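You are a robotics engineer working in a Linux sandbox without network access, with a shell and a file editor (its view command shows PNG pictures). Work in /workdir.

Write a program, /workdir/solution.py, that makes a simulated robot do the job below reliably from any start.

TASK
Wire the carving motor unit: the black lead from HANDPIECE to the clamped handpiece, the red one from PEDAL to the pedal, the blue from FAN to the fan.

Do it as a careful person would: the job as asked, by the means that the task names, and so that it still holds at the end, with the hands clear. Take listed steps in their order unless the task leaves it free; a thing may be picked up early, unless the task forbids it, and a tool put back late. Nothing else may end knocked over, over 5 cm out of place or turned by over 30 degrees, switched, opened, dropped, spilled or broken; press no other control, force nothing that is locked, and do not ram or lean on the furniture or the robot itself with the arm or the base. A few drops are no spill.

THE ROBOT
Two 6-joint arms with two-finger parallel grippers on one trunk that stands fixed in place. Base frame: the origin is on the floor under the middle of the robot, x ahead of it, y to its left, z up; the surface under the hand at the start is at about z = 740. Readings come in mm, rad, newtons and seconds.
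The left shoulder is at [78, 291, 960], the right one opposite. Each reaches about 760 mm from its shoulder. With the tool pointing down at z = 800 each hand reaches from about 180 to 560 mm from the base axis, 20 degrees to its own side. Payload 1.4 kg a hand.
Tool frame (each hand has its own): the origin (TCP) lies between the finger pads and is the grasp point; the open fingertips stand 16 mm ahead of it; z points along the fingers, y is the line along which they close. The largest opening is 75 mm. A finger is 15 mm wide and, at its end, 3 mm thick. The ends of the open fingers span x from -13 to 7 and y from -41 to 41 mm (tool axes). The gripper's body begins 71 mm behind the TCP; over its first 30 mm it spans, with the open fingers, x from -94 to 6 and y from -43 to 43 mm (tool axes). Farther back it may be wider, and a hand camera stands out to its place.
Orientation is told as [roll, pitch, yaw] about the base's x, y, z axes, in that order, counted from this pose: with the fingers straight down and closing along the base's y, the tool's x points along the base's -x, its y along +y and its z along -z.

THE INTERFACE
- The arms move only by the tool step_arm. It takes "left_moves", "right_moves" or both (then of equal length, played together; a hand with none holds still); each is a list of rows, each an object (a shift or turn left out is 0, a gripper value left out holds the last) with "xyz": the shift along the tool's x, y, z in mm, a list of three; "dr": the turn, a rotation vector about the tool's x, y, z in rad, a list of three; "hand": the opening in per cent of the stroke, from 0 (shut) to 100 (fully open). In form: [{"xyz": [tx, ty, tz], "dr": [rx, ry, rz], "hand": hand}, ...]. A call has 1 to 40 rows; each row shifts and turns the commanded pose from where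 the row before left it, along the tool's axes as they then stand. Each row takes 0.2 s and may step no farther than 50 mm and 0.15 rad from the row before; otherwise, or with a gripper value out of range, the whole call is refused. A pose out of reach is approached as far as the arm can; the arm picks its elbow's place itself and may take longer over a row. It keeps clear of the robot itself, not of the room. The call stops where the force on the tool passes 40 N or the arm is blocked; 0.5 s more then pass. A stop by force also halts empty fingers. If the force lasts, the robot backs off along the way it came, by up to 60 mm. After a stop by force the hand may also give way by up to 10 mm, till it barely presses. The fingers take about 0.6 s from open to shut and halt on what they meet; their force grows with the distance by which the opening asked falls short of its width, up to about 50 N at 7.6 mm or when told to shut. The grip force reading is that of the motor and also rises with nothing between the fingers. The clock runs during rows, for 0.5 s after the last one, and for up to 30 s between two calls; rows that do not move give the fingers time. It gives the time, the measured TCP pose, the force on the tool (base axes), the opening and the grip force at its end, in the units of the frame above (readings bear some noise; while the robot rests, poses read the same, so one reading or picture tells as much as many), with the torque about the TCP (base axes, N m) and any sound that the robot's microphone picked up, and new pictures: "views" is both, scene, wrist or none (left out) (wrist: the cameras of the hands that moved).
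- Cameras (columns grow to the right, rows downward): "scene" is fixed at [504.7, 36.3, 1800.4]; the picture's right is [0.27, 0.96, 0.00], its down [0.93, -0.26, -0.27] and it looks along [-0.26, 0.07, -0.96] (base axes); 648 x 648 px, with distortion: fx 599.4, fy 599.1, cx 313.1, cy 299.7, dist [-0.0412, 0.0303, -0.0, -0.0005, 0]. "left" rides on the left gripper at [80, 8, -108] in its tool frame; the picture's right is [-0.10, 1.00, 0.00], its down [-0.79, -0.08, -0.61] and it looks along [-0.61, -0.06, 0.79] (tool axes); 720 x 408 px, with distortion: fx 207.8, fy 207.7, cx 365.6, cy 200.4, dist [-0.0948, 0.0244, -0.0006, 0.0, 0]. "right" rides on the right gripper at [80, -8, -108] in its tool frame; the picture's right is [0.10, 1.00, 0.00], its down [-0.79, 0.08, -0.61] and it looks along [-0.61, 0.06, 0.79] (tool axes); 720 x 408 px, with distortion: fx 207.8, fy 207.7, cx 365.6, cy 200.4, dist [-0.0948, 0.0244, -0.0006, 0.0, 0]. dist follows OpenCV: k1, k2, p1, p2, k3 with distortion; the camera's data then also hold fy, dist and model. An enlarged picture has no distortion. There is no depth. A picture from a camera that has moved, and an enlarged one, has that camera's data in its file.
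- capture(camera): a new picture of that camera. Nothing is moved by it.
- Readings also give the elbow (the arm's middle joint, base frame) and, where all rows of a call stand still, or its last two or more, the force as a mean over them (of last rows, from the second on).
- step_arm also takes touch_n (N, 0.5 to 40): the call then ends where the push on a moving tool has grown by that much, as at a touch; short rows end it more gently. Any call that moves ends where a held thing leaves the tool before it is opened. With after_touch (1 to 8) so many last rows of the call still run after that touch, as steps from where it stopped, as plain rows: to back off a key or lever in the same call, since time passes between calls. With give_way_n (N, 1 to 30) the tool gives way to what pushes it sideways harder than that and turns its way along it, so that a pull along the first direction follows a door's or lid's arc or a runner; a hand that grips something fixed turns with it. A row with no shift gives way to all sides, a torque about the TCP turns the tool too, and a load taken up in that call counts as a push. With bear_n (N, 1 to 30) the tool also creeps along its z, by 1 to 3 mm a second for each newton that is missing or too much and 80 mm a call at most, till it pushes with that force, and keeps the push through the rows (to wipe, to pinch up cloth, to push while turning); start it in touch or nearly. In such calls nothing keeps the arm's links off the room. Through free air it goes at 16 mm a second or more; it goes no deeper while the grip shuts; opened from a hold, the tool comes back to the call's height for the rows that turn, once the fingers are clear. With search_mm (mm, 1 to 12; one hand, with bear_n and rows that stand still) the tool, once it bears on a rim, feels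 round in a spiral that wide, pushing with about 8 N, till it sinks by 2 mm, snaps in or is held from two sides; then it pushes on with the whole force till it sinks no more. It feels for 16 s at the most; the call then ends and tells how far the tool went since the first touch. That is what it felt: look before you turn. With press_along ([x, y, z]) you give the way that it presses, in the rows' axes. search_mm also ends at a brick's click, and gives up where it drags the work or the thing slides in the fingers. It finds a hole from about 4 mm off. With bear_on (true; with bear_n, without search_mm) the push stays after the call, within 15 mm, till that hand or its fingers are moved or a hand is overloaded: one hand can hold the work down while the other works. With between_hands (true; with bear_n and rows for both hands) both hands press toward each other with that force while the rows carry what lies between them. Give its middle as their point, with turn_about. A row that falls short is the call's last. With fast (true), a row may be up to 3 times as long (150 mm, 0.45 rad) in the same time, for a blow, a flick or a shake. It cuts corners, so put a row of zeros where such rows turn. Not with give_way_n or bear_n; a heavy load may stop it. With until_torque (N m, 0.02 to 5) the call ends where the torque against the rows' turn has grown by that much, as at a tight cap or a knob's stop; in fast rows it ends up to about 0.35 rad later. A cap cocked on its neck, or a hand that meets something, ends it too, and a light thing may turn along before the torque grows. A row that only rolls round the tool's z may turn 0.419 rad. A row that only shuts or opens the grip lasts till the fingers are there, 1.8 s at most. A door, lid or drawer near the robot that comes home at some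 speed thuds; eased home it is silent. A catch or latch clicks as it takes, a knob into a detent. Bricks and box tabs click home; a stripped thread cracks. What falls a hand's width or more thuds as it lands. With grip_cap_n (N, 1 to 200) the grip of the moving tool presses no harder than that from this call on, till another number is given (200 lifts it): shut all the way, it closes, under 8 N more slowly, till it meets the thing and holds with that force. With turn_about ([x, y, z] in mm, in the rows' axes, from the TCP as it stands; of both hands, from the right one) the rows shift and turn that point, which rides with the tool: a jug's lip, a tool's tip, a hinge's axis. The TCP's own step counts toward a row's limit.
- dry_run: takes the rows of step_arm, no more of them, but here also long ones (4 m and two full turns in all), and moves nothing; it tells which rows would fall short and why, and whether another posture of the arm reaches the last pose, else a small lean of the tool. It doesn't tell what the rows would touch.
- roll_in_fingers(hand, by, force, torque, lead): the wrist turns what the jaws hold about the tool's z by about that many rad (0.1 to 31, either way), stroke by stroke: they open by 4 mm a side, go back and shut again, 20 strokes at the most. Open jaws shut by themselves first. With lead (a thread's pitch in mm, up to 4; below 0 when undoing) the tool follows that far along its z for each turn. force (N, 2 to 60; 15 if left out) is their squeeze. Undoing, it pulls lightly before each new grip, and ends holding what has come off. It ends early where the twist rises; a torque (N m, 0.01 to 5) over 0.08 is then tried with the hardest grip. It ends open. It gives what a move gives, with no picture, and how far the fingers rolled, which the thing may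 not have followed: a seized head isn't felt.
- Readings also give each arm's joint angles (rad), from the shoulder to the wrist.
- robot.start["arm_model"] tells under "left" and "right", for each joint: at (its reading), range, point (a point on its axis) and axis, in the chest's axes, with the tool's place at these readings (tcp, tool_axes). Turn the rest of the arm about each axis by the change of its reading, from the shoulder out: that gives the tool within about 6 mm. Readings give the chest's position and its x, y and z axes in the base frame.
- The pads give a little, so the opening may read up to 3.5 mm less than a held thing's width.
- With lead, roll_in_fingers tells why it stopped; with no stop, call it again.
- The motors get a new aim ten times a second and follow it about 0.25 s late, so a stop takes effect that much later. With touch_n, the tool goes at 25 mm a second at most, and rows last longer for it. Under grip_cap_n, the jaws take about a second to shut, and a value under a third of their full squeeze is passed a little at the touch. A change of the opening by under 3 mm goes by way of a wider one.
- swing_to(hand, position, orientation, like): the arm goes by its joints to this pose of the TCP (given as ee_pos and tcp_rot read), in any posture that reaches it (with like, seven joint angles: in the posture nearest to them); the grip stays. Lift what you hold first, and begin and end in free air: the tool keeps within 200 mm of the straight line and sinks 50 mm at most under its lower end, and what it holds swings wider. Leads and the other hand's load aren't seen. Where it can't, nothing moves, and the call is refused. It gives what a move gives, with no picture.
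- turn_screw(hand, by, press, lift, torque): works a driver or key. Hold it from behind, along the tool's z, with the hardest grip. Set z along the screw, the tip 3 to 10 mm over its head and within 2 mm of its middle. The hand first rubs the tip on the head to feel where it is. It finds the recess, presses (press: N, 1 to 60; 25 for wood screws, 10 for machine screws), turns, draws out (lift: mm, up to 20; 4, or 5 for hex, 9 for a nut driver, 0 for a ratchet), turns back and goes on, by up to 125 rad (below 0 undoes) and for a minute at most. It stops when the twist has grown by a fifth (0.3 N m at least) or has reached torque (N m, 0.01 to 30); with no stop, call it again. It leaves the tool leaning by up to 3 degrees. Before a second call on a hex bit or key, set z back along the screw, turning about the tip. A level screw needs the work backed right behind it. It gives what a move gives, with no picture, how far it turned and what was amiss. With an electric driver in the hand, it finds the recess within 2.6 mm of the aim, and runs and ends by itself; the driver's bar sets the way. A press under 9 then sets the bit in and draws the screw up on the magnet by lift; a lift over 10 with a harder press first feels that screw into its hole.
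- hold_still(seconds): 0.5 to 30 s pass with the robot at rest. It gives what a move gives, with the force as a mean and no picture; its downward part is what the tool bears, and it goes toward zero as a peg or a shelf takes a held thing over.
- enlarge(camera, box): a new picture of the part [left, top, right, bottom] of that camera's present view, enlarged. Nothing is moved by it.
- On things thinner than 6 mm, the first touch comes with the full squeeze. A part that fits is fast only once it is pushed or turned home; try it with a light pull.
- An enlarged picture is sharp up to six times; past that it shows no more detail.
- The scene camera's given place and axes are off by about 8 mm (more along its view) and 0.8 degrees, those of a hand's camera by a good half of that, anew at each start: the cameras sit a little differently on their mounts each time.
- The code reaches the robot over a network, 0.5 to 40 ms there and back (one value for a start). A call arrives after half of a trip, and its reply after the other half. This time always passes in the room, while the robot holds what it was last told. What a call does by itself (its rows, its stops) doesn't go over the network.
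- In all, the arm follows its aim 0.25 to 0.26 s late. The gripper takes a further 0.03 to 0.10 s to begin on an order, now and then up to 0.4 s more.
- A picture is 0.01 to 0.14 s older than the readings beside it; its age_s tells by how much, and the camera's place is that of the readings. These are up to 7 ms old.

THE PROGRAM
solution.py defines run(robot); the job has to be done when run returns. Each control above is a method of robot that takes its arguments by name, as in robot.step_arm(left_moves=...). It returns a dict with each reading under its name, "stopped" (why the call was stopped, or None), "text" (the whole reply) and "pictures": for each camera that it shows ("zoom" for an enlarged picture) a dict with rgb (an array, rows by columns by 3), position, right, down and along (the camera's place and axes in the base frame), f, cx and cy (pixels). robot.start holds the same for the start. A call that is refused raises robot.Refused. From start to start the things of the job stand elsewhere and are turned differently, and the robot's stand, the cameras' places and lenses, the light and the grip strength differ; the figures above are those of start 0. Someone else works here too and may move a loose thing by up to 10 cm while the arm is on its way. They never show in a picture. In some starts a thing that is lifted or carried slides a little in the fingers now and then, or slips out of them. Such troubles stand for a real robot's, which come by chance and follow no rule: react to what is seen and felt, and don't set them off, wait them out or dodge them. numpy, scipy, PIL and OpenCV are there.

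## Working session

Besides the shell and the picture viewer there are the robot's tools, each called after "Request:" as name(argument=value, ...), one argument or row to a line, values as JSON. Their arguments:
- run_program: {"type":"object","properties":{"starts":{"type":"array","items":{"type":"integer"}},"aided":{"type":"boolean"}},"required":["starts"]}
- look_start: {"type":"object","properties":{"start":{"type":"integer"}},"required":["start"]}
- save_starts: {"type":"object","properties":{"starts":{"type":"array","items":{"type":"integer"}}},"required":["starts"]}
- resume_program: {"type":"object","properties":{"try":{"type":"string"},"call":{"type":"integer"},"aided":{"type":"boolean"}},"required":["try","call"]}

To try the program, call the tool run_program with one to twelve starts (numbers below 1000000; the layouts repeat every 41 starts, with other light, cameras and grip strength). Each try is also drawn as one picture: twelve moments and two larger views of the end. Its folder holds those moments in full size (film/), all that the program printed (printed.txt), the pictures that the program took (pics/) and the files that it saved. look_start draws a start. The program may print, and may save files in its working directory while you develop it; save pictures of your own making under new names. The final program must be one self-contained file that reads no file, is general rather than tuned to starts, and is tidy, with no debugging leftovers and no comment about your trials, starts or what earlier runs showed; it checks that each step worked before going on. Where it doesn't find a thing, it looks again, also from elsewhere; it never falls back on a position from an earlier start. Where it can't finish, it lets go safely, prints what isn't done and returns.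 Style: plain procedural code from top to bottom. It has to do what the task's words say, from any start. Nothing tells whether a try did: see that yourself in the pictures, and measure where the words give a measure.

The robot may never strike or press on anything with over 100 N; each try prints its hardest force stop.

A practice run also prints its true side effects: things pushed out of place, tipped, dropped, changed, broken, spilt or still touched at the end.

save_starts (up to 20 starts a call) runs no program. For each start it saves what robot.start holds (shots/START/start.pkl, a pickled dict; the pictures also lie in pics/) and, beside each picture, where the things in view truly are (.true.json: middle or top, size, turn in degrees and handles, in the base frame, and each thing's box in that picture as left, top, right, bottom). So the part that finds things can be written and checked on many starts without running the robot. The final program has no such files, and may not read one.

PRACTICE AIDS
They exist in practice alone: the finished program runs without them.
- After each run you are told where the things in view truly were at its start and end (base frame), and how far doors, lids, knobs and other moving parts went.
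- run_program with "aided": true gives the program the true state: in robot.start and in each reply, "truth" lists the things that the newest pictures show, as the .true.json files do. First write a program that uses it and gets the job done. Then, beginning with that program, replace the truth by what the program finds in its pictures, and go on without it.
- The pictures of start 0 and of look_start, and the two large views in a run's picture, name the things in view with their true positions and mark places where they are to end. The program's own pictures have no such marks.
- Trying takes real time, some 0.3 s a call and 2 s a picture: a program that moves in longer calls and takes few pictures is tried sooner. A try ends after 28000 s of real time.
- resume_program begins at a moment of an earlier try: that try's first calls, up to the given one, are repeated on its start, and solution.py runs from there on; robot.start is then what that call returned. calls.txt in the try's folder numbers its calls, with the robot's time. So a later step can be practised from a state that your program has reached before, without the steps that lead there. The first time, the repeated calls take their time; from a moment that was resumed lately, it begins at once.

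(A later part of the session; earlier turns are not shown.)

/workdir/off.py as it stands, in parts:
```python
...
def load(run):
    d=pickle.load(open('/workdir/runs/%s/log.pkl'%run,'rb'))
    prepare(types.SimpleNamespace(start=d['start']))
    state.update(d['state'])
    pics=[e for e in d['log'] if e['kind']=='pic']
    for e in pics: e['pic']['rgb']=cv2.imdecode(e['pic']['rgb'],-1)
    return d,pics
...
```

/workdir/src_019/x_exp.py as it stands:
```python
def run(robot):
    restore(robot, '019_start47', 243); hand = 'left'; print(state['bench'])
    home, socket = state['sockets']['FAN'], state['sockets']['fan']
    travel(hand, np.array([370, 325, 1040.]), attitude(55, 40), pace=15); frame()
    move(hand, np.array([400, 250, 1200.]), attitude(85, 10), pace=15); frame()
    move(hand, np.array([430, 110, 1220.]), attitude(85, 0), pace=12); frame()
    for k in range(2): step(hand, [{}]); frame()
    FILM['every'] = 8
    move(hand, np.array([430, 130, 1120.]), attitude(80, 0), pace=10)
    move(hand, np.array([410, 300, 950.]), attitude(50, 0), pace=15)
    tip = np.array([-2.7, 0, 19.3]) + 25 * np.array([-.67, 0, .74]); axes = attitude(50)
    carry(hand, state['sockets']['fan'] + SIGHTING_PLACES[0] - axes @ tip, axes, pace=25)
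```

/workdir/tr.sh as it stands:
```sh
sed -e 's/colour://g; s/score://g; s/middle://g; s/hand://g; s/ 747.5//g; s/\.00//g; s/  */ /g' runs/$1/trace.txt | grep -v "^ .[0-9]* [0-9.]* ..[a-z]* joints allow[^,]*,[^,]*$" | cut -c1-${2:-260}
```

```bash
cd /workdir && cat src/e_plan.py src/y_setup.py src/z_main.py src/dev.py src/devtrace.py
```

```text
# ---------------------------------------------------------------- planning

def room_from_leads(points, skip=None):
    """Distance on the bench from each point to the nearest lead, but for the one skipped."""
    mapped = np.vstack([[[9999, 9999]]] + [state["map"][colour] for colour in LEADS if colour != skip])
    return cKDTree(mapped).query(points[..., :2])[0]


def usable(hand, places, attitudes, margin, boxes=None):
    """Which of the tool poses the arm reaches with that much room round it."""
    angles, reached = postures(hand, places, attitudes)
    reached[reached] = clearance(hand, angles[reached], OPEN, boxes or obstacles()) > margin
    return reached


def grasp_poses(grasp, middles, yaws):
    """For plugs lying so: where the TCP grips each, where it first looks from, and the tool's axes."""
    frames = attitude(0, np.asarray(yaws) + grasp["flip"], grasp["roll"]) @ FINGERS_DOWN
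    axes = frames @ attitude(grasp["lean"])
    forward, up = frames[..., 0], frames[..., 2]
    height = grasp["lift"] + tip_depth(axes, 2 * PLUG_HALF[1]) - PLUG_HALF[2]
    places = middles - grasp["ahead"] * forward + up * (height / up[..., 2])[..., None]
    return places, places + 75 * up + max(0, 25 - 0.7 * grasp["lean"]) * forward, axes


def graspable(grasp, middles, yaws, margin=5):
    """Which of the plugs lying so can be gripped with that grasp."""
    places, overs, axes = grasp_poses(grasp, np.reshape(middles, (-1, 3)), np.atleast_1d(yaws))
    good = np.ones(len(places), bool)
    for share in (0, 1, 0.3, 0.6):
        if good.any():
            good[good] = usable(grasp["hand"], (places + share * (overs - places))[good], axes[good], margin)
    return good


def surely_graspable(grasp, plug):
    return graspable(grasp, [plug["middle"]] * 2, [plug["yaw"] - 3, plug["yaw"] + 3]).all()


def mishaps(grasp):
    """How often a like grasp has failed since the last plug went in."""
    return sum(failed["hand"] == grasp["hand"] and abs(failed["lean"] - grasp["lean"]) < 4 for failed in state["failed"])


def plugging_grasps(name):
    """The grasps with which a hand can press a plug home into the socket, best first."""
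    socket, grasps = state["sockets"][name], []
    for hand in sorted(SIDE, key=lambda hand: -SIDE[hand] * socket[1]):
        for lean in (36, 44, 27, 48, 18):
            for ahead in (15, 18):
                grasp = {"hand": hand, "lean": lean, "ahead": ahead, "roll": 0, "flip": 0, "lift": 0}
                place, _, axes = grasp_poses(dict(grasp, lean=lean + NOSE_UP), socket - PLUG_HALF[0] * X, 0)
                if usable(hand, place + [[0, 0, 0], [-30, 0, 0], [-30, 27, 32], [-30, -27, 32]], [axes] * 4, 5).all():
                    grasps.append(grasp)
                    break
    return sorted(grasps, key=lambda grasp: (mishaps(grasp), grasp["ahead"]))


def room_for_fingers(colour, middles, yaws):
    """Distance from the axis of each plug lying so to the other leads."""
    along = attitude(0, np.atleast_1d(yaws))[:, None, :, 0] * np.linspace(-16, 20, 7)[:, None]
    return room_from_leads(np.reshape(middles, (-1, 1, 3)) + along, colour).min(1)


def plan_plugging(plug, name):
    """A grasp that takes the plug straight into the socket, or None.  Other leads matter less after each shift."""
    if room_for_fingers(plug["colour"], plug["middle"], plug["yaw"])[0] < OPEN / 2 + 3 - 5 * len(state["laid"]):
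        return None
    return next((grasp for grasp in plugging_grasps(name) if surely_graspable(grasp, plug)), None)


def shifting_grasps(plug):
    """The grasps that can lift the plug where it lies, with the fingertips above other leads: (cost, grasp)."""
    crowding = {}
    for offset in (0, -5, 5, -9, 9):
        pads = grid(plug["middle"], heading(plug["yaw"]), np.array([-6, 0, 6]) + offset, heading(plug["yaw"] + 90), [-8, 0, 8])
        crowding[offset] = abs(offset) + 6 * max(0, 5 - room_from_leads(pads, plug["colour"]).min())
    offset = min(crowding, key=crowding.get)
    grasps = []
    for hand, lean, roll, flip, lift in itertools.product(SIDE, (0, 15, 30, 45), (0, 12, -12, 24, -24), (0, 180), (4, 8.5)):
        grasp = {"hand": hand, "lean": lean, "ahead": 2 + lean / 10 + (offset if flip else -offset),
                 "roll": roll, "flip": flip, "lift": lift - abs(roll) / 8}
        grasps.append((1.5 * abs(roll) + flip / 4 + abs(lean - 15) / 3 + 20 * (lift - 4) + 25 * mishaps(grasp), grasp))
    return sorted(grasps, key=lambda pair: pair[0])


def resting_spots(plug, name):
    """Where the plug might be laid so that it can be gripped for its socket: middles, headings and costs."""
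    forward, aside, turned = np.meshgrid([-240, -180, -120, -80, -50, -30, -15, 0, 20, 40, 60, 80, 100, 120, 140, 170],
                                         [-140, -110, -85, -65, -45, -22, 0, 22, 45, 65, 85, 110, 140], np.arange(-120, 121, 15))
    middles = plug["middle"] + np.outer(forward, heading(plug["yaw"])) + np.outer(aside, heading(plug["yaw"] + 90))
    yaws = plug["yaw"] + turned.ravel()
    # The springy cable trails behind a plug that is drawn aside; pushed back, it bows and turns the plug to the devices.
    pushed, drawn = np.maximum(0, -forward), np.maximum(0, forward)
    trailing = np.degrees(np.arctan2(aside, 110 + np.abs(aside) / 2 + drawn))
    strain = turned - trailing + np.clip(plug["yaw"] + trailing, -5.5 * np.sqrt(pushed), 5.5 * np.sqrt(pushed))
    anchored = partner(name) in state["plugged"]
    costs = (pushed + 0.4 * drawn + 0.6 * np.abs(aside) + strain ** 2 / (3 if anchored else 8)).ravel()
    free = on_bench(middles, 40) & ~at_devices(middles, 18)
    fits, roomy = np.zeros((2, len(yaws)), bool)
    for grasp, (good, margin) in itertools.product(plugging_grasps(name), ((fits, 8), (roomy, 17))):
        untried = free & ~good & (costs < 500) & (np.cos(np.radians(yaws)) > -0.7)
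        if untried.any():
            good[untried] = graspable(grasp, middles[untried], yaws[untried], margin)
    costs += ndimage.convolve1d(1.0 - fits.reshape(turned.shape), [10, 45, 60, 45, 10]).ravel() + 50 * ~roomy
    costs += 2 * ~fits * np.linalg.norm(middles - state["sockets"][name] + 55 * X, axis=1)
    for laid in state["laid"]:
        costs += 150 * (np.linalg.norm(middles - laid["middle"], axis=1) + np.abs(yaws - laid["yaw"]) < 30)
    costs += 6 * np.maximum(0, 28 - room_for_fingers(plug["colour"], middles, yaws))
    costs += 60 * strands_between(middles[:, 1], name, 20)
    if anchored:
        costs += 2 * np.maximum(0, np.linalg.norm(middles - state["sockets"][partner(name)] + 40 * X, axis=1) - LEAD_REACH)
    best = np.flatnonzero(free)[np.argsort(costs[free])[:200]]
    return middles[best], yaws[best], costs[best]


def plan_shift(plug, name):
    """How to lay the plug elsewhere, where it can be gripped for its socket: the grasp and the plug as laid, or None."""
    state["laid"].append(plug)
    middles, yaws, costs = resting_spots(plug, name)
    best, least = None, np.inf
    for cost, grasp in shifting_grasps(plug):
        hopeful = np.flatnonzero(costs + cost < least)
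        if len(hopeful) and surely_graspable(grasp, plug):
            hopeful = hopeful[graspable(dict(grasp, roll=0), middles[hopeful], yaws[hopeful], 8)]
            if len(hopeful):
                spot = hopeful[costs[hopeful].argmin()]
                best, least = (grasp, dict(plug, middle=middles[spot], yaw=yaws[spot])), cost + costs[spot]
    return best


def landing_spot(name, aside):
    """Where to lay a hanging plug before its socket, toward the given side: free of other leads and easy to grip."""
    spots = grid(under(name), X, [-70, -60, -85, -100], aside, [45, 20, 70]).reshape(-1, 3)
    yaws = np.full(len(spots), -25 * aside[1])
    merit = np.minimum(room_for_fingers(colour_for(name), spots, yaws), 30) - np.arange(len(spots))
    merit += 30 * np.any([graspable(grasp, spots, yaws, 12) for grasp in plugging_grasps(name)], axis=0)
    return spots[merit.argmax()]


def under(name):
    """The middle of a plug that lay on the bench right under the socket."""
    return np.r_[state["sockets"][name][:2], BENCH + PLUG_HALF[2]]


def colour_for(name):
    return next(colour for colour, pair in LEADS.items() if name in pair)


def partner(name):
    return next(pair[1 - pair.index(name)] for pair in LEADS.values() if name in pair)


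def strands_between(y, name, margin=0):
    """How many plugged-in cable ends cross the bench between y and both sockets of this socket's lead."""
    low, high = sorted(state["sockets"][end][1] for end in (name, partner(name)))
    strands, y = np.array([state["sockets"][other][1] for other in state["plugged"]]), np.asarray(y)[..., None]
    return ((y - margin < strands) & (strands < low) | (high < strands) & (strands < y + margin)).sum(-1)


def is_lost(name, assigned):
    """Whether the plug for this socket is out of sight, or lies where no hand can grip it."""
    return name not in assigned or not any(surely_graspable(grasp, assigned[name]) for _, grasp in shifting_grasps(assigned[name]))


def is_trapped(name, assigned):
    """Whether the socket is free and its plug is lost, or lies beyond a lead that is plugged in."""
    return name not in state["plugged"] and (is_lost(name, assigned) or strands_between(assigned[name]["middle"][1], name, 30) > 0)


def assign_plugs(loose):
    """Which loose plug is to go into which free socket: the shortest ways in all.  An unseen plug lies beyond its cable."""
    assigned = {}
    for colour, pair in LEADS.items():
        free = [name for name in pair if name not in state["plugged"]]
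        places = [plug["middle"][:2] for plug in loose[colour]]
        if len(state["map"][colour]):
            places.append(np.median(state["map"][colour], axis=0))
        names = min(itertools.permutations(free), key=lambda names: sum(np.sum((place - state["sockets"][name][:2]) ** 2)
                                                                        for name, place in zip(names, places)))
        assigned.update(zip(names, loose[colour]))
    return assigned


def prepare(robot):
    start = robot.start
    state.clear()
    state.update(robot=robot, angles={}, sounds="", sockets={}, plugged={}, failed=[], laid=[],
                 map={colour: np.zeros((0, 2)) for colour in LEADS})
    note(start)
    chest, chest_axes = np.array(start["chest position"]), np.array(start["chest axes"])
    for hand in SIDE:
        given = {key: np.array(value, float) for key, value in start["arm_model"][hand].items()}
        model = {"at": given["at"][JOINTS], "range": given["range"][JOINTS],
                 "point": chest + given["point"][JOINTS] @ chest_axes, "axis": unit(given["axis"][JOINTS] @ chest_axes),
                 "tcp": chest + given["tcp"] @ chest_axes, "tool": turn(turn_vector((given["tool_axes"] @ chest_axes).T))}
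        lens = start["pictures"][hand]
        tcp, axes = read_pose(hand)
        camera = turn(turn_vector(axes.T @ np.array([lens["right"], lens["down"], lens["along"]]).T))
        own = dict(model=model, lens=lens, mount=((lens["position"] - tcp) @ axes, camera), errors=np.zeros(18),
                   aim=(tcp, axes), aim_known=True, command=state["angles"][hand], lag=np.tile(FRICTION_LAG, (2, 1)),
                   edges=[], tips=[], sightings=[], touches=[])
        for key, value in own.items():
            state.setdefault(key, {})[hand] = value


def next_socket(assigned, tries):
    """The socket to fill next: of the first unfinished lead, the one whose plug is easier to take."""
    def difficulty(name):
        if name not in assigned:
            return 2500 + 300 * tries[name]
        return (1500 * is_trapped(name, assigned) + 500 * (plan_plugging(assigned[name], name) is None) + 300 * tries[name]
                + abs(assigned[name]["middle"][1] - state["sockets"][name][1]))

    for pair in LEADS.values():
        free = [name for name in pair if name not in state["plugged"]]
        if free:
            return min(free, key=difficulty)
    return None


def wire_up():
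    """Plug the leads in, one after the other, looking the bench over before each step and after the last."""
    tries, view = dict.fromkeys(ORDER, 0), 0
    for _ in range(ROUNDS):
        assigned = assign_plugs(map_bench(VIEW_SHIFTS[view % len(VIEW_SHIFTS)]))
        name = next_socket(assigned, tries)
        if name is None:
            return
        tries[name] += 1
        view = 0 if name in assigned else view + 1
        if view == 1:
            continue
        if tries[name] % 5 and not is_lost(name, assigned):
            held = take(name, assigned[name], lay_first=tries[name] % 5 == 3)
        else:
            # A plug that can't be had is laid anew, by hoisting the lead at its other end.
            name = partner(name)
            held = unplug(name) if name in state["plugged"] else name in assigned and take(name, assigned[name])
        if held:
            connect(name, *held)


def run(robot):
    prepare(robot)
    for hand in SIDE:
        park(hand)
    for hand in SIDE:
        look_round(hand)
    if any(survey_sockets(np.array(offset)) for offset in VIEW_SHIFTS):
        map_bench()
        for hand in SIDE:
            touch_bench(hand)
        wire_up()
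    for hand in sorted(SIDE, key=lambda hand: tool_pose(hand)[0][2]):
        park(hand)
    for name in ORDER:
        if name not in state["plugged"]:
            print("Not done: no plug is in the socket", name)




# ================= development harness
import pickle as _pickle, time as _time, traceback as _tb, copy as _copy, sys as _sys
np.set_printoptions(precision=1, suppress=True, linewidth=200)
_LOG = []
_OUT = open('trace.txt', 'w')
def _say(*a): print(*a, file=_OUT, flush=True)
def _snap():
    return _copy.deepcopy({k: v for k, v in state.items() if k not in ('robot', 'lens', 'reply')})
class _Rec:
    def __init__(s, r): s.r = r; s.start = r.start; s.Refused = r.Refused; s.n = 0; s.truth = r.start.get('truth'); s.known = {t['name']: t for t in s.truth or []}
    def __getattr__(s, name):
        def f(**k):
            r = getattr(s.r, name)(**k); s.n += 1
            if r.get('pictures') and 'truth' in r: s.truth = r['truth']; s.known.update({t['name']: t for t in s.truth})
            _LOG.append(dict(kind='call', n=s.n, name=name, args=k, reply={a: b for a, b in r.items() if a != 'pictures'}, command=_copy.deepcopy(state.get('command')), errors=_copy.deepcopy(state.get('errors')), stack=[x.name for x in _tb.extract_stack()[-8:-1]]))
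            extra = [l for l in r['text'].split('\n') if not l.startswith(('time', 'left_', 'right_', 'chest', 'stops so far')) and 'joints allow' not in l]
            if extra and name not in ('enlarge', 'capture'): _say('   #%d' % s.n, r.get('time'), [e[:170] for e in extra])
            return r
        return f
_shoot = shoot
def shoot(hand, points=None):
    p = _shoot(hand, points)
    d = dict(p); d['rgb'] = cv2.imencode('.png', p['rgb'])[1]
    _LOG.append(dict(kind='pic', n=state['robot'].n, by=_sys._getframe(1).f_code.co_name, pic=d, points=points, truth=state['robot'].truth, gap=finger_gap(hand), errors=_copy.deepcopy(state['errors']), sockets=_copy.deepcopy(state['sockets']), plugged=dict(state['plugged'])))
    return p
def _short(v):
    if isinstance(v, np.ndarray):
        if v.shape == (3, 3): return 'att' + str(Rotation.from_matrix(v @ FINGERS_DOWN).as_euler('yxz', degrees=True).round())
        return str(v) if v.size < 8 else 'arr'
    if isinstance(v, dict): return 'pic' if 'rgb' in v else '{' + ','.join('%s:%s' % (k, _short(x)) for k, x in v.items()) + '}'
    if isinstance(v, (list, tuple)): return '(' + ', '.join(_short(x) for x in v) + ')'
    if isinstance(v, (float, np.floating)): return '%.2f' % v
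    return str(v)
def _trace(name):
    f = globals()[name]
    def g(*a, **k):
        r = f(*a, **k)
        _say('#%d t=%.0f %s(%s) -> %s' % (state['robot'].n, state['reply']['time'], name, ', '.join(x for x in a if isinstance(x, str)), _short(r)[:700]))
        if name in _AFTER: _AFTER[name](r, *a, **k)
        return r
    globals()[name] = g
_AFTER = {}
exec(open('/workdir/src/devtrace.py').read())
_run = run
def run(robot):
    t = _time.time(); c = _time.process_time()
    try: _run(_Rec(robot)); _verdict(state["robot"])
    except Exception: print(_tb.format_exc()[-600:]); _say(_tb.format_exc())
    print('real %.0f s, cpu %.0f s, pics %d' % (_time.time() - t, _time.process_time() - c, sum(e['kind'] == 'pic' for e in _LOG)))
    _pickle.dump(dict(start=robot.start, log=_LOG, state=_snap()), open('log.pkl', 'wb'))
def _true(colour, near):
    L = [t for t in state['robot'].truth or [] if t['name'] == colour + ' plug']
    return min(L, key=lambda t: np.linalg.norm(np.array(t['centre']) - near)) if L else None
def _tsock():
    h = state['sockets']['HANDPIECE']; x0 = round((h[0] + 62.5 - 21) / 50) * 50 + 21; y0 = round((h[1] - 10) / 50) * 50 + 10
    return {k: np.array(v) for k, v in dict(HANDPIECE=(x0-62.5,y0,780),PEDAL=(x0-62.5,y0-78,780),FAN=(x0-62.5,y0+78,780),handpiece=(x0-96.5,y0-210,785),pedal=(x0-72.5,y0-350,764),fan=(x0-47.5,y0+225,772)).items()}
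def _after_look(r, hand, plug, *a):
    t = _true(plug['colour'], plug['middle'])
    if t: _say('      true', t['centre'], t['tilt'], 'err', None if r is None else r['middle'] - t['centre'])
def _after_line(r, hand, tip, target, axes):
    name = min(state['sockets'], key=lambda n: np.linalg.norm(state['sockets'][n] - target))
    e = dict(kind='aim', n=state['robot'].n, name=name, hand=hand, tip=tip, target=target, pose=tool_pose(hand), true=None, tsock=_tsock()[name], sock=state['sockets'][name])
    if state['robot'].truth:
        shoot(hand, corners(target, [30, 30, 20]))
        t = e['true'] = _true([c for c, p in LEADS.items() if name in p][0], target)
        if t: _say('      true tip', np.array(t['centre']) + [25, 0, 0] - _tsock()[name], t['tilt'], 'model', pin_place(hand, tip) - state['sockets'][name])
    _LOG.append(e)
def _after_press(r, hand, tip, hole, axes):
    aim = [e for e in _LOG if e['kind'] == 'aim'][-1]; aim['ok'] = r
    calls = [e for e in _LOG if e['kind'] == 'call' and e['n'] > aim['n'] and e['name'] == 'step_arm']
    tcp, ax, _, _ = chain(hand, np.array([c['reply'][hand + '_joint angles'] for c in calls])[:, JOINTS])
    aim['path'] = tcp + ax @ tip - hole
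    _say('      path', ' '.join('%.1f,%.0f,%.0f%s' % (*p, '*' * ('heard' in c['reply'])) for p, c in zip(aim['path'], calls)))
def _after_gap(r, hand, gap):
    tcp, axes = tool_pose(hand)
    _say('      pose', _short((tcp, axes)), 'tip z %.1f' % (tcp[2] - tip_depth(axes, 14) - BENCH))
def _after_pick(r, plug, grasp): _say('      grasp', list(grasp.values()))
_AFTER.update(pick=_after_pick, look_near=_after_look, line_up=_after_line, press_home=_after_press, set_gap=_after_gap)
for _n in 'survey_sockets map_bench look_near sight_socket next_socket plan_shift straddle landing_spot hoist unplug pick line_up press_home set_gap'.split(): _trace(_n)
def _verdict(robot):
    aims = [e for e in _LOG if e['kind'] == 'aim']
    print('t=%.0f' % state['reply']['time'], 'maps', sum(e['kind'] == 'pic' and e['by'] == 'map_bench' for e in _LOG) // 2, 'presses', [sum(e['name'] == n for e in aims) for n in ORDER])
```

```bash
cd /workdir && cat src/f_handle.py; cat trn.sh; grep -n -i "force\|40" runs/030_start90/printed.txt | head -20
```

```text
# ---------------------------------------------------------------- handling

def holds_plug(hand):
    """Whether the fingers stand as far apart as a plug is wide, across its flats or its edges."""
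    return 11.5 < finger_gap(hand) < 21


def let_go(hand, rise):
    """Open the fingers and draw the hand away by rise."""
    set_gap(hand, OPEN)
    place, axes = tool_pose(hand)
    move(hand, place + rise, axes, pace=15)


def approach(plug, grasp):
    """Bring the hand over the plug, following it if it lies elsewhere; how to grip it then, or None."""
    hand = grasp["hand"]
    park(OTHER[hand])
    for _ in range(3):
        _, over, axes = grasp_poses(grasp, plug["middle"], plug["yaw"])
        travel(hand, over, axes, gap=OPEN)
        expected, plug = plug, look_near(hand, plug)
        if plug is None:
            break
        yaws = plug["yaw"] + np.array([0, 5, -5, 10, -10])
        good = graspable(grasp, [plug["middle"]] * len(yaws), yaws, 1)
        if not good.any():
            break
        plug["yaw"] = yaws[good.argmax()]
        if np.linalg.norm(plug["middle"] - expected["middle"]) < 15 and heading(plug["yaw"]) @ heading(expected["yaw"]) > 0.96:
            return plug
    return None


def straddle(plug, grasp):
    """Lower the open fingers round the plug; where its middle is, judged by where they meet the bench."""
    hand, middle = grasp["hand"], plug["middle"]
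    place, over, axes = grasp_poses(grasp, middle, plug["yaw"])
    sight = camera_poses(hand, state["angles"][hand])[0][0] - middle
    move(hand, place + 0.3 * (over - place), axes, pace=15)
    if grasp["lift"]:
        move(hand, place - Z, axes, pace=6)
        return middle
    touch_down(hand, place, axes)
    # An arm that sags is nearer to the bench than it reads, and so is the plug along the line of sight.
    level = tip_height(hand)
    nearer = sight / sight[2] * np.clip(level - 1.5, -3, 5) * [1, 1, 0]
    aim = place + level * Z
    for _ in range(2):
        miss = (tool_pose(hand)[0] - place - nearer) @ heading(plug["yaw"])
        if abs(miss) < 2:
            break
        aim = aim - 0.7 * miss * heading(plug["yaw"])
        follow(hand, line_path(hand, [(aim + 14 * Z, axes), (aim, axes)], 6), rest=3)
    return np.r_[(middle + nearer)[:2], BENCH + level + GRIP_HEIGHT]


def seize(hand, middle, yaw):
    """Shut the fingers on a plug that lies so; gives its middle and direction in the tool frame."""
    set_gap(hand, 0)
    tcp, axes = tool_pose(hand)
    return (middle - tcp) @ axes * [1, 0, 1], unit(heading(yaw) @ axes * [1, 0, 1])


def pick(plug, grasp):
    """Grip the plug and lift it a little; how it sits in the hand, or None with the hand empty."""
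    hand, plug = grasp["hand"], approach(plug, grasp)
    if plug:
        place, over, axes = grasp_poses(grasp, plug["middle"], plug["yaw"])
        grip = seize(hand, straddle(plug, grasp), plug["yaw"])
        if holds_plug(hand):
            move(hand, place + 0.45 * (over - place), axes, pace=12)
        if holds_plug(hand):
            return grip
        let_go(hand, over - tool_pose(hand)[0])
    state["failed"].append(grasp)
    return None


def lay_down(grasp, plug):
    """Lay the held plug as plug tells; how it then lies, or None."""
    hand = grasp["hand"]
    place, over, axes = grasp_poses(dict(grasp, roll=0), plug["middle"], plug["yaw"])
    carry(hand, place + 0.4 * (over - place), axes, pace=15)
    move(hand, place, axes, pace=10)
    let_go(hand, over - place)
    state["laid"].append(plug)
    seen = look_near(hand, plug)
    return seen if seen and heading(seen["yaw"]) @ heading(plug["yaw"]) > 0 else None


def aloft(hand, spot, height):
    """A pose that lets the held lead hang with its lower end so high over the spot."""
    place = np.r_[spot[:2], BENCH + LEAD_HANG + height]
    attitudes = attitude(np.arange(85, 116, 10), bearing(place - state["model"][hand]["point"][0]) / 2)
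    reached = postures(hand, [place] * len(attitudes), attitudes)[1]
    return place, attitudes[reached.argmax() if reached.any() else -1]


def hoist(name, grasp):
    """Lift the lead clear of the others by the plug held for this socket, and lay its other plug before its own socket."""
    hand, socket, home = grasp["hand"], state["sockets"][name], state["sockets"][partner(name)]
    aside = np.sign(socket[1] - home[1]) * Y
    spot = landing_spot(partner(name), aside) + (25 + grasp["lean"] / 2) * X
    travel(hand, *aloft(hand, socket - 60 * X - 50 * aside, 150), pace=20, touch_n=SNAG)
    travel(hand, *aloft(hand, spot, 100), pace=10)
    note(state["robot"].hold_still(seconds=8))
    move(hand, *aloft(hand, spot + 10 * aside, -95), pace=8)
    travel(hand, np.array([socket[0] - 70, home[1], BENCH + 210]) + 235 * aside, attitude(grasp["lean"]), pace=15)


def pin_place(hand, tip):
    tcp, axes = tool_pose(hand)
    return tcp + axes @ tip


def line_up(hand, tip, target, axes):
    """Glide the pin's tip along the socket's axis to the target; gives how far beside it the tip ends."""
    offset = np.zeros(3)
    for _ in range(4):
        place = target + offset - axes @ tip
        follow(hand, line_path(hand, [(place - 16 * X, axes), (place, axes)], 6), rest=4)
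        miss = (pin_place(hand, tip) - target) * [0, 1, 1]
        if np.linalg.norm(miss) < 1.2:
            break
        offset = np.clip(offset - 0.7 * miss, -6, 6)
    return np.linalg.norm(miss)


def strained(hand, tip, targets, axes, forces):
    """Postures with the pin's tip at the targets, the soft joints set ahead by what these forces along x bend them."""
    angles, _ = postures(hand, targets - axes @ tip, [axes] * len(targets))
    tcp, now, points, directions = chain(hand, angles)
    return angles + jacobian(tcp + now @ tip, points, directions)[:, 0] * np.array(forces)[:, None] / STIFFNESS


def press_home(hand, tip, hole, lean):
    """Feel for the socket with the lined-up plug, press and rock it till it snaps, then try it with a light pull."""
    ahead = state["command"][hand] - state["angles"][hand]
    heard = len(state["sounds"])

    def push(depths, forces, rock=0):
        axes = attitude(min(lean + rock, STEEPEST))
        command(hand, strained(hand, tip, hole + np.outer(depths, X), axes, forces) + ahead, rest=1)
        return pin_place(hand, tip) - hole

    def snapped():
        return "snap" in state["sounds"][heard:].split("pop")[-1]

    at = push([-4], [0.3])
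    for depth in np.arange(-1.5, 22, 2.5):
        before, at = at, push([depth], [0.3])
        if depth - at[0] > 2 and at[0] - before[0] < 1.2:
            break
    else:
        return False
    for force, rock in PRESSES:
        at = push(at[0] + np.array([1, 2]), [force - 2, force], rock)
        if snapped() or np.linalg.norm(at[1:]) > 4 + force / 4 or "force" in str(state["reply"]["stopped"]):
            break
    seated = push(at[0] - np.array([0.1, 0.25]) * force, [force / 2, 0], rock)[0]
    if not snapped():
        return False
    pulled = push([seated - 1], [-3], rock)[0]
    push([seated], [0], rock)
    return snapped() and pulled > seated - 4


def plug_in(name, grasp, grip):
    """Carry the held plug to the socket and press it in; True once it has snapped in and is let go."""
    hand, (middle, direction) = grasp["hand"], grip
    tip = middle + (PLUG_HALF[0] + PIN) * direction
    lean = np.degrees(np.arctan2(direction[2], -direction[0])) + NOSE_UP
    leans = lean - np.array([0, 2, 4, 6])
    lean = leans[postures(hand, state["sockets"][name] - 25 * X - attitude(leans) @ tip, attitude(leans))[1].argmax()]
    socket = sight_socket(hand, name, tip, attitude(lean))
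    for across, up in AIMS:
        if socket is None or not holds_plug(hand):
            break
        hole = socket + [0, SIDE[hand] * across, up]
        miss = line_up(hand, tip, hole - 7 * X, attitude(lean))
        if miss < 4 and holds_plug(hand) and press_home(hand, tip, hole, lean):
            state["plugged"][name] = grasp, pin_place(hand, tip) - (PLUG_HALF[0] + PIN) * X
            state.update(failed=[], laid=[])
            let_go(hand, np.array([-15, 0, 60]))
            return True
        place, now = tool_pose(hand)
        move(hand, place + (hole - pin_place(hand, tip) - 18) * X, now, pace=8, rest=0)
    return False


def unplug(name):
    """Pull a plug out again, gripping it as it was put in: the grasp and how it sits in the hand, or None."""
    grasp, middle = state["plugged"].pop(name)
    hand = grasp["hand"]
    place, over, axes = grasp_poses(grasp, middle, 0)
    park(OTHER[hand])
    travel(hand, over, axes, gap=OPEN)
    move(hand, place, axes, pace=8)
    grip = seize(hand, middle, 0)
    axes, seat, heard = tool_pose(hand)[1], pin_place(hand, grip[0]), len(state["sounds"])
    for depth, force in PULLS:
        if holds_plug(hand) and "pop" not in state["sounds"][heard:]:
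            shares = np.array([0.6, 1])
            command(hand, strained(hand, grip[0], seat + np.outer(shares * depth, X), axes, shares * force), rest=1)
    if "pop" not in state["sounds"][heard:]:
        state["plugged"][name] = grasp, middle
    elif holds_plug(hand):
        move(hand, place - 50 * X, axes, pace=12)
        return grasp, grip
    let_go(hand, over - tool_pose(hand)[0])
    return None


def take(name, plug, lay_first=False):
    """Grip a plug for its socket, laying it elsewhere first if need be: the grasp and how it sits in the hand, or None."""
    grasp = None if lay_first else plan_plugging(plug, name)
    if grasp is None:
        plan = plan_shift(plug, name)
        plug = plan and pick(plug, plan[0]) and lay_down(*plan)
        grasp = plug and plan_plugging(plug, name)
    grip = grasp and pick(plug, grasp)
    return grip and (grasp, grip)


def connect(name, grasp, grip):
    """Put the held plug into the socket, or else back on the bench."""
    if partner(name) not in state["plugged"]:
        hoist(name, grasp)
    if plug_in(name, grasp, grip):
        return
    state["failed"].append(grasp)
    below = {"colour": colour_for(name), "middle": under(name) - 70 * X, "yaw": 0}
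    middles, yaws, costs = resting_spots(below, name)
    spot = np.argmin(costs + 1000 * ~graspable(grasp, middles, yaws, 8))
    lay_down(grasp, dict(below, middle=middles[spot], yaw=yaws[spot]))


# trn.sh run from to [width]
sh tr.sh $1 ${4:-200} | awk -v a=$2 -v b=$3 '{ if (match($1,/^#[0-9]+/)) n=substr($1,2)+0; if (n>=a && n<=b) print }' | grep -v map_bench
```

```bash
cd /workdir && cat tr.sh; ls runs/030_start90 | head; grep -n -i "stop\|force" runs/030_start90/trace.txt | cut -c1-260 | head -20
```

```text
sed -e 's/colour://g; s/score://g; s/middle://g; s/hand://g; s/ 747.5//g; s/\.00//g; s/  */ /g' runs/$1/trace.txt | grep -v "^ .[0-9]* [0-9.]* ..[a-z]* joints allow[^,]*,[^,]*$" | cut -c1-${2:-260}
calls.txt
film
film.png
log.pkl
pics
printed.txt
solution.py
trace.txt
65:   #174 338.5 ['stopped in row 3 (right hand): the arm was blocked; the commanded pose is now the measured one']
66:   #175 340.5 ['stopped in row 5 (right hand): the arm was blocked; the commanded pose is now the measured one']
67:   #176 342.7 ['stopped in row 6 (right hand): the arm was blocked; the commanded pose is now the measured one']
68:   #177 344.8 ['heard: snap', 'stopped in row 5 (right hand): the arm was blocked; the commanded pose is now the measured one']
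112:   #246 452.6 ['stopped in row 1 (left hand): the force on the tool passed its limit at 40 N (the readings are from after the stop); the commanded pose is now the measured one']
```

```bash
cd /workdir && sh trn.sh 030_start90 215 262 220; python - <<'P'
import pickle, numpy as np
np.set_printoptions(precision=1, suppress=True, linewidth=200)
L=pickle.load(open('runs/030_start90/log.pkl','rb'))['log']
for e in L:
    if e['kind']=='call' and 236<=e['n']<=254:
        r=e['reply']
        if 'left_ee_pos' in r:
            print(e['n'], e['name'], e['stack'][-5:-1], r['left_ee_pos'], r['left_contact_force'], r['left_finger_gap'], r.get('stopped') and r['stopped'][:40], r.get('heard'))
P
```

```text
#216 t=409 line_up(right) -> 0.95
 true tip [-9.5 -1. 2. ] 91 model [-7.4 -1.4 0.6]
 #227 418.8 ['heard: snap']
#230 t=422 press_home(right) -> True
 path -0.3,1,3 2.3,2,2 3.1,1,-0 4.4,1,-1 4.3,0,-2 4.3,0,-3 5.5,-0,-3 7.6,0,-2 10.0,-1,-1 14.1,-0,-1* 11.5,-0,-3 10.0,2,-4 12.0,0,-3
#231 t=424 set_gap(right) -> 27.90
 pose ([441.6 -73.5 789.9], att[-46. 0. -0.]) tip z 33.7
#236 t=431 next_socket() -> fan
#236 t=431 plan_shift(fan) -> ({left,lean:45,ahead:6.50,roll:-24,flip:0,lift:1}, {blue,0.79,[432.5 281.3],yaw:52.50})
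#239 t=440 look_near(left) -> {blue,0.88,[436.5 299.7],yaw:82.50}
 true [428.0, 295.0, 747.0] 90 err [8.5 4.7 0.5]
#241 t=444 straddle() -> [436.5 299.7]
#242 t=446 set_gap(left) -> 13.90
 pose ([438.6 292.3 766.1], att[-46. -26. 82.]) tip z 7.6
#243 t=448 pick() -> ([ 6.1 0. 15.8], [-0.7 0. 0.7])
 grasp ['left', 45, 6.5, -24, 0, 1.0]
 #246 452.6 ['stopped in row 1 (left hand): the force on the tool passed its limit at 40 N (the readings are from after the stop); the commanded pose is now the measured one']
#247 t=454 set_gap(left) -> 27.50
 pose ([423.8 278.7 757.6], att[-46. 1. 53.]) tip z 1.2
#249 t=456 look_near(left) -> {blue,0.91,[427.5 289.8],yaw:58.50}
 true [418.0, 285.0, 747.0] 90 err [9.5 4.8 0.5]
#252 t=459 look_near(left) -> {blue,0.87,[427. 287.8],yaw:57}
 true [418.0, 285.0, 747.0] 90 err [9. 2.8 0.5]
#256 t=465 straddle() -> [427.7 288.7 746.3]
#257 t=466 set_gap(left) -> 13.90
 pose ([417.5 276.3 756.7], att[-48. -0. 57.]) tip z 0.8
#258 t=468 pick() -> ([-3. -0. 18.9], [-0.7 -0. 0.7])
 grasp ['left', 48, 15, 0, 0, 0]
#258 t=468 landing_spot(FAN) -> [400.7 132.2]
237 step_arm ['travel', 'follow', 'command', '<genexpr>'] [305.0, 165.5, 970.5] [-1.8, 2.0, -1.2] 27.9 None None
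238 step_arm ['travel', 'follow', 'command', '<genexpr>'] [391.4, 291.9, 820.3] [-3.8, 0.4, 0.6] 27.9 None None
240 step_arm ['move', 'follow', 'command', '<genexpr>'] [415.5, 292.6, 775.1] [-2.5, 0.2, 2.8] 27.9 None None
241 step_arm ['move', 'follow', 'command', '<genexpr>'] [418.8, 291.7, 755.7] [-5.4, -0.7, 5.8] 28.2 None None
242 step_arm ['pick', 'seize', 'g', 'set_gap'] [429.7, 290.2, 759.9] [-1.7, -1.1, 4.1] 13.9 None None
243 step_arm ['move', 'follow', 'command', '<genexpr>'] [405.1, 294.2, 783.1] [3.0, -0.8, -2.6] 13.9 None None
244 step_arm ['travel', 'follow', 'command', '<genexpr>'] [419.8, 277.1, 783.5] [-3.3, 2.3, 0.6] 13.6 None None
245 step_arm ['move', 'follow', 'command', '<genexpr>'] [415.5, 280.0, 761.5] [-4.8, -0.8, 12.3] 13.6 None None
246 step_arm ['lay_down', 'let_go', 'g', 'set_gap'] [414.5, 278.2, 752.7] [-1.5, -0.7, 3.3] 27.5 stopped in row 1 (left hand): the force  None
247 step_arm ['lay_down', 'let_go', 'g', 'set_gap'] [414.5, 278.2, 752.8] [-1.5, -0.3, 2.7] 27.5 None None
248 step_arm ['move', 'follow', 'command', '<genexpr>'] [417.2, 278.2, 827.6] [-0.2, -0.1, -2.9] 27.5 None None
250 step_arm ['travel', 'follow', 'command', '<genexpr>'] [412.4, 277.5, 823.3] [-2.8, 2.2, 0.8] 27.5 None None
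251 swing_to ['g', 'pick', 'approach', 'travel'] [412.2, 277.9, 823.4] [-0.9, 0.8, 0.6] 27.5 None None
253 step_arm ['move', 'follow', 'command', '<genexpr>'] [409.9, 274.3, 772.4] [-0.1, 1.0, 1.7] 27.5 None None
254 step_arm ['move', 'follow', 'command', '<genexpr>'] [408.5, 276.0, 752.2] [0.4, -0.3, 1.1] 27.5 None None
```

```bash
cd /workdir && cat runs/0[123]*_start*/trace.txt 2>/dev/null | grep "^   #" | sed -e 's/^   #[0-9]* [0-9.]* //' -e 's/[0-9][0-9.]*/N/g' | cut -c1-170 | sort | uniq -c | sort -rn | head -40
```

```text
   2006 ["right joints allow a turn about the tool's z of: [N, -N]"]
   1165 ["left joints allow a turn about the tool's z of: [N, -N]"]
    251 ['heard: snap']
    218 ['stops so far: N, the hardest at N N']
     41 ['heard: snap', 'stopped in row N (right hand): the arm was blocked; the commanded pose is now the measured one']
     31 ['stopped in row N (right hand): the arm was blocked; the commanded pose is now the measured one']
     22 ["right joints allow a turn about the tool's z of: [N, -N]", 'stopped in row N (right hand): the arm was blocked; the commanded pose is now the measured one']
     18 ['heard: pop']
     17 ["left joints allow a turn about the tool's z of: [N, N]"]
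     16 ['stopped in row N (left hand): the force on the tool passed its limit at N N (the readings are from after the stop); the commanded pose is now the measured one']
     13 ["right joints allow a turn about the tool's z of: [N, -N]", 'heard: snap']
     10 ['the right tool went since the first touch: [N, -N, -N]', 'stopped in row N (right hand): it sank and bears again, or is held from two sides; the commanded pose is now t
     10 ["left joints allow a turn about the tool's z of: [N, -N]", 'heard: snap']
      8 ['the right tool went since the first touch: [N, -N, -N]', 'stops so far: N, the hardest at N N', 'stopped in row N (right hand): it sank and bears again, or is held from
      8 ['heard: snap', 'stopped in row N (left hand): the arm was blocked; the commanded pose is now the measured one']
      7 ['stopped in row N (right hand): the force on the tool passed its limit at N N (the readings are from after the stop); the commanded pose is now the measured one']
      7 ["right hand out of reach, approached as far as the arm can: row N (row N: the arm would meet the robot's body; short by N mm and N rad)"]
      6 ["right joints allow a turn about the tool's z of: [N, -N]", 'stopped in row N (right hand): the arm was blocked (hand on something outside); the commanded pose is now th
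      6 ["right joints allow a turn about the tool's z of: [N, -N]", 'heard: snap', 'stopped in row N (right hand): the arm was blocked; the commanded pose is now the measured on
      4 ['the right tool went since the first touch: [N, -N, N]']
      4 ['stopped in row N (left hand): the arm was blocked; the commanded pose is now the measured one']
      4 ["right joints allow a turn about the tool's z of: [N, N]"]
      4 ["right joints allow a turn about the tool's z of: [N, -N]", 'stopped in row N (right hand): the force on the tool passed its limit at N N (the readings are from after th
      3 ['the right tool went since the first touch: [N, -N, N]', 'heard: snap', 'stopped in row N (right hand): it sank and bears again, or is held from two sides; the commanded
      3 ['heard: thud']
      3 ["left joints allow a turn about the tool's z of: [N, -N]", 'heard: snap', 'stopped in row N (left hand): the arm was blocked; the commanded pose is now the measured one'
      2 ['the right tool went since the first touch: [N, -N, N]', 'stopped in row N (right hand): it sank and bears again, or is held from two sides; the commanded pose is now th
      2 ['the right tool went since the first touch: [N, -N, -N]']
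      2 ["right hand out of reach, approached as far as the arm can: row N (row N: the arm can't take that pose from this posture; short by N mm and N rad)"]
      2 ["left hand out of reach, approached as far as the arm can: row N (row N: the arm would meet the robot's body; short by N mm and N rad)"]
      1 ['the right tool went since the first touch: [N, N, -N]', 'stops so far: N, the hardest at N N']
      1 ['the right tool went since the first touch: [N, N, -N]', 'stopped in row N (right hand): it sank and bears again, or is held from two sides; the commanded pose is now th
      1 ['the right tool went since the first touch: [N, -N, N]', 'stops so far: N, the hardest at N N', 'stopped in row N (right hand): it sank and bears again, or is held from 
      1 ['the right tool went since the first touch: [N, -N, N]', 'heard: snap', 'stops so far: N, the hardest at N N', 'stopped in row N (right hand): it sank and bears again, o
      1 ['the right tool went since the first touch: [-N, -N, -N]', 'stops so far: N, the hardest at N N']
      1 ['the left tool went since the first touch: [N, N, N]', 'heard: snap', 'stops so far: N, the hardest at N N', 'stopped in row N (left hand): it sank and bears again, or i
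      1 ['the left tool went since the first touch: [N, -N, N]', 'heard: snap', 'stopped in row N (left hand): it sank and bears again, or is held from two sides; the commanded p
      1 ['the left tool went since the first touch: [N, -N, -N]', 'stops so far: N, the hardest at N N']
      1 ['the left tool went since the first touch: [-N, -N, N]', 'stops so far: N, the hardest at N N']
      1 ['stops so far: N, the hardest at N N', 'stopped in row N (right hand): the force on the tool passed its limit at N N (the readings are from after the stop); the commande
```

```bash
cd /workdir && cat chk.py; cat ed.py; cat bx.sh; cat src/x_resume.py src/x_exp.py; python aims.py 030 | cut -c1-200 | tail -30
```

```text
# chk.py RUN : per start: sounds, stops, shifts, failed picks, loose plugs' nearest approach to the front edge, landing errors
import sys,re
exec(open('off.py').read())
for r in sorted(glob.glob('runs/%s_*'%sys.argv[1])):
    s=int(r.split('start')[1]); T=open(r+'/trace.txt').read(); d=pickle.load(open(r+'/log.pkl','rb')); edge=d['state']['bench'][0][0]
    M=[e for e in d['log'] if e['kind']=='pic' and e['by']=='map_bench']; line=''
    for k in range(1,len(M)//2):
        P=[(c,p) for e in M[2*k:2*k+2] for c,p in true_plugs(e['truth'] or []) if not set(LEADS[c])&set(e['plugged'])]
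        if P: line+=' '+'/'.join('%s%d'%(c[-1],min(p[0] for cc,p in P if cc==c)-edge) for c in ('red','blue') if any(cc==c for cc,_ in P))
    land=[]
    for n,name,v in re.findall(r'#(\d+) t=\d+ landing_spot\((\w+)\) -> \[(.*?)\]',T):
        v=np.array(v.split(),float); nx=[e for e in M if e['n']>int(n)][:2]
        P=[p for e in nx for c,p in true_plugs(e['truth'] or []) if name in LEADS[c] and p[2]<758]
        land.append('%s%s'%(name[0],min((p-v for p in P),key=np.linalg.norm)[:2].round().astype(int) if P else '?'))
    print(s,s%41,'maps',len(M)//2,'shift',T.count('plan_shift'),'miss',T.count('pick() -> None'),'nopress',len(re.findall(r'press_home.*False',T)),{w:T.count(w) for w in ('pop','thud','unplug','out of reach','touch') if w in T} or '',line,' '.join(land))
def sub(f,a,b,n=1):
    s=open(f).read(); assert a in s,(f,a); open(f,'w').write(s.replace(a,b) if n==0 else s.replace(a,b,n))
def between(f,a,b,new):
    s=open(f).read(); i=s.index(a); j=s.index(b,i) if b else len(s); open(f,'w').write(s[:i]+new+s[j:])
A,B,C,D,E,F,S,M=['/workdir/src/%s.py'%n for n in 'a_base b_calib c_sockets d_plugs e_plan f_handle y_setup z_main'.split()]
cd /workdir; cat src/[a-w]_*.py src/y_setup.py src/z_main.py src/x_resume.py src/x_exp.py > solution.py
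import pickle, types
np.set_printoptions(precision=0, suppress=True, linewidth=200)
def restore(robot, run, n):
    d = pickle.load(open('/workdir/runs/%s/log.pkl' % run, 'rb'))
    prepare(types.SimpleNamespace(start=d['start']))
    state.update(d['state']); state['robot'] = robot; state.update(failed=[], laid=[])
    for e in d['log']:
        if e['n'] > n: break
        if e['kind'] == 'pic': state.update(sockets=e['sockets'], plugged=e['plugged'])
        elif e['kind'] == 'call': state.update(errors=e['errors'], command=e['command'])
    for hand in SIDE:
        t, a, _, _ = chain(hand, state['command'][hand], np.zeros(18)); state['aim'][hand] = t[0], a[0]; state['aim_known'][hand] = True
    note(robot.start)
    lens = d['start']['pictures']['scene']; ax = np.array([lens['right'], lens['down'], lens['along']]).T
    low, high = state['bench']
    px = to_pixels(lens, (corners(np.r_[(low + high) / 2, 740], np.r_[(high - low) / 2, 0]) - lens['position']) @ ax)
    c = px.mean(0); h = min(323, np.ptp(px, axis=0).max() / 2)
    c = np.clip(c, h, 648 - h); FILM['box'] = [int(v) for v in np.r_[c - h, c + h]]
FILM = dict(n=0, every=0, ims=[], colour='blue')
def frame(tag=''):
    r = state['robot'].enlarge(camera='scene', box=FILM['box']); p = r['pictures']['zoom']
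    low, high = state['bench']
    g = grid(np.array([low[0] + 300, high[1] + 110, 745]), -X, np.arange(0, 420, 1.8), -Y, np.arange(0, 930, 1.8))
    im = sample(p, g, (np.array(p['position']), np.array([p['right'], p['down'], p['along']]).T))[0]
    im = np.ascontiguousarray((255 * (im / 240).clip(0, 1) ** .8).astype(np.uint8))
    cv2.putText(im, '%d %s' % (len(FILM['ims']), tag), (3, 14), 0, .5, (255, 255, 0), 1)
    print(len(FILM['ims']), tag, [np.array(t['centre']) for t in r.get('truth', []) if t['name'] == FILM['colour'] + ' plug'], state['sounds'][-12:])
    FILM['ims'].append(im); ims = FILM['ims'] + [im * 0] * (-len(FILM['ims']) % 3)
    cv2.imwrite('/workdir/tmp/film.png' if False else 'strip.png', np.vstack([np.hstack(ims[k:k + 3]) for k in range(0, len(ims), 3)])[..., ::-1])
_step = step
def step(hand, rows, **options):
    if not FILM['every']: return _step(hand, rows, **options)
    ok = True
    for k in range(0, len(rows), FILM['every']):
        ok &= _step(hand, rows[k:k + FILM['every']], **options); frame(str(tool_pose(hand)[0]))
    return ok
def run(robot):
    restore(robot, '025_start55', 157); FILM['colour'] = 'black'
    f0 = command
    def f(hand, *a, **k):
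        r = f0(hand, *a, **k); q = state['reply']; print(q['left_ee_pos'], np.degrees(q['left_tcp_rot']).round(), q['left_contact_force'], q.get('heard', ''), q['stopped'] or ''); return r
    globals()["command"] = f
    held = unplug('handpiece'); globals()["command"] = f0
    frame(); FILM['every'] = 16; print(landing_spot('HANDPIECE', -Y))
    hoist('handpiece', held[0]); FILM['every'] = 0
    print(plug_in('handpiece', *held)); frame()
92 126 handpiece r 38 OK [-4 -2  2] 92 -1 0 1 0 1 4 8 10 9 9 9 [2. 3.]
92 168 pedal r 29 OK [-9 -3  0] 92 -2 1 3 3 4 6 8 12 12 14 14 13 13 [5. 3.]
92 216 PEDAL r 46 OK [-6  1 -1] 92 -2 0 1 2 3 4 6 8 13 10 9 10 [4. 3.]
92 267 fan l 50 OK [-7 -2  1] 93 -3 0 1 2 2 4 6 9 13 9 9 9 [3. 3.]
92 302 FAN l 46 -- [-5 -2 -1] 92 -3 -1 -1 0 1 3 3 4 4 5 5 -0 [4. 5.]
92 317 FAN l 46 OK [-6 -3  3] 92 -3 -0 -0 0 1 2 3 4 4 5 5 14 8 7 8 [7. 5.]
94 91 handpiece r 38 OK [-4  1 -1] 90 -2 -2 -1 1 4 6 12 8 6 8 [4. 3.]
94 136 HANDPIECE l 46 OK [-5 -1  2] 91 -4 -2 1 1 2 4 7 12 8 7 8 [4. 2.]
94 186 pedal r 38 OK [-6 -1  0] 92 -2 -0 1 1 2 5 9 13 9 9 9 [1. 2.]
94 219 PEDAL l 50 OK [-2 -2  1] 92 -3 -2 -2 0 2 4 9 6 5 6 [4. 2.]
94 269 fan l 50 OK [-8  0  0] 97 -4 0 2 3 3 5 7 9 10 12 14 15 17 13 13 13 [3. 3.]
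94 307 FAN l 46 OK [-7 -2  2] 92 -4 -2 1 1 2 5 8 9 13 10 9 10 [4. 2.]
96 83 handpiece l 39 OK [-3  0  1] 92 -3 -2 -2 -0 4 9 13 8 6 8 [5. 1.]
96 128 HANDPIECE l 46 OK [-4  0  1] 92 -3 -2 -1 -1 0 1 4 7 11 7 6 7 [3. 2.]
96 177 pedal r 38 OK [-3  0  2] 92 -4 0 0 1 3 5 8 10 10 9 9 [2. 3.]
96 213 PEDAL l 46 OK [-4 -2  0] 92 -4 -3 -1 -1 0 3 6 10 7 5 7 [4. 2.]
96 252 fan l 51 OK [-9  1  2] 94 -3 0 2 5 5 6 7 9 12 15 17 13 13 13 [2. 2.]
96 288 FAN l 46 OK [-5 -2 -1] 93 -3 -0 0 1 2 3 7 8 10 9 8 9 [3. 2.]
97 82 handpiece l 38 OK [-9 -2  0] 93 -4 -0 3 4 6 5 7 11 18 14 10 13 [5. 2.]
97 130 HANDPIECE l 47 OK [-4  1  1] 92 -2 -0 0 1 2 6 8 12 9 8 9 [3. 2.]
97 181 pedal r 29 OK [-8 -2  1] 93 -3 0 3 5 5 5 8 10 13 14 14 13 14 [2. 2.]
97 250 PEDAL l 46 OK [-5  1  1] 91 -0 0 0 2 3 4 7 13 10 9 10 [4. 3.]
97 301 fan l 51 OK [-3  2  3] 93 -2 0 1 1 1 3 6 8 12 9 8 9 [2. 3.]
97 350 FAN l 46 OK [-8 -1  1] 92 -5 -3 -1 3 4 5 6 8 10 13 16 12 11 12 [3. 2.]
98 79 handpiece l 38 OK [-6  0  0] 92 -1 -2 -1 1 4 9 13 8 5 8 [2. 2.]
98 127 HANDPIECE l 46 OK [-7  0  2] 92 -2 0 1 1 3 6 8 12 9 8 9 [3. 3.]
98 178 pedal r 38 OK [-9 -1  0] 93 -2 0 3 4 5 5 6 9 11 14 14 14 13 14 [2. 3.]
98 228 PEDAL l 50 OK [-6  0  1] 92 -1 0 1 1 3 6 9 13 10 9 10 [2. 3.]
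98 278 fan l 50 OK [-4  1  1] 93 -4 -2 1 1 2 3 5 8 14 11 10 10 [2. 2.]
98 325 FAN l 46 OK [-6 -1  2] 92 -3 -0 2 0 2 4 6 8 12 9 8 8 [2. 3.]
```

```bash
cd /workdir && cat runs/*_start*/trace.txt 2>/dev/null | grep -o "stopped in row [0-9]* ([a-z]* hand): [^;']*" | sed -e 's/[0-9][0-9.]*/N/g; s/left hand/H/; s/right hand/H/' | sort | uniq -c | sort -rn; grep -l thud runs/*/trace.txt; grep -c "passed its limit" runs/0[123]*/trace.txt | grep -v ":0"
```

```text
    116 stopped in row N (H): the arm was blocked
     29 stopped in row N (H): the force on the tool passed its limit at N N (the readings are from after the stop)
     28 stopped in row N (H): it sank and bears again, or is held from two sides
      6 stopped in row N (H): the arm was blocked (hand on something outside)
      1 stopped in row N (H): the held thing left the tool
runs/016_start19/trace.txt
runs/018_start6/trace.txt
runs/019_start47/trace.txt
runs/025_start99/trace.txt
runs/012_start0/trace.txt:2
runs/016_start1/trace.txt:2
runs/016_start17/trace.txt:1
runs/016_start8/trace.txt:1
runs/017_start0/trace.txt:2
runs/017_start10/trace.txt:2
runs/017_start14/trace.txt:3
runs/017_start17/trace.txt:1
runs/017_start4/trace.txt:1
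runs/018_start12/trace.txt:1
runs/018_start2/trace.txt:1
runs/018_start3/trace.txt:1
runs/018_start5/trace.txt:1
runs/018_start58/trace.txt:3
runs/018_start6/trace.txt:3
runs/018_start60/trace.txt:3
runs/030_start90/trace.txt:1
```

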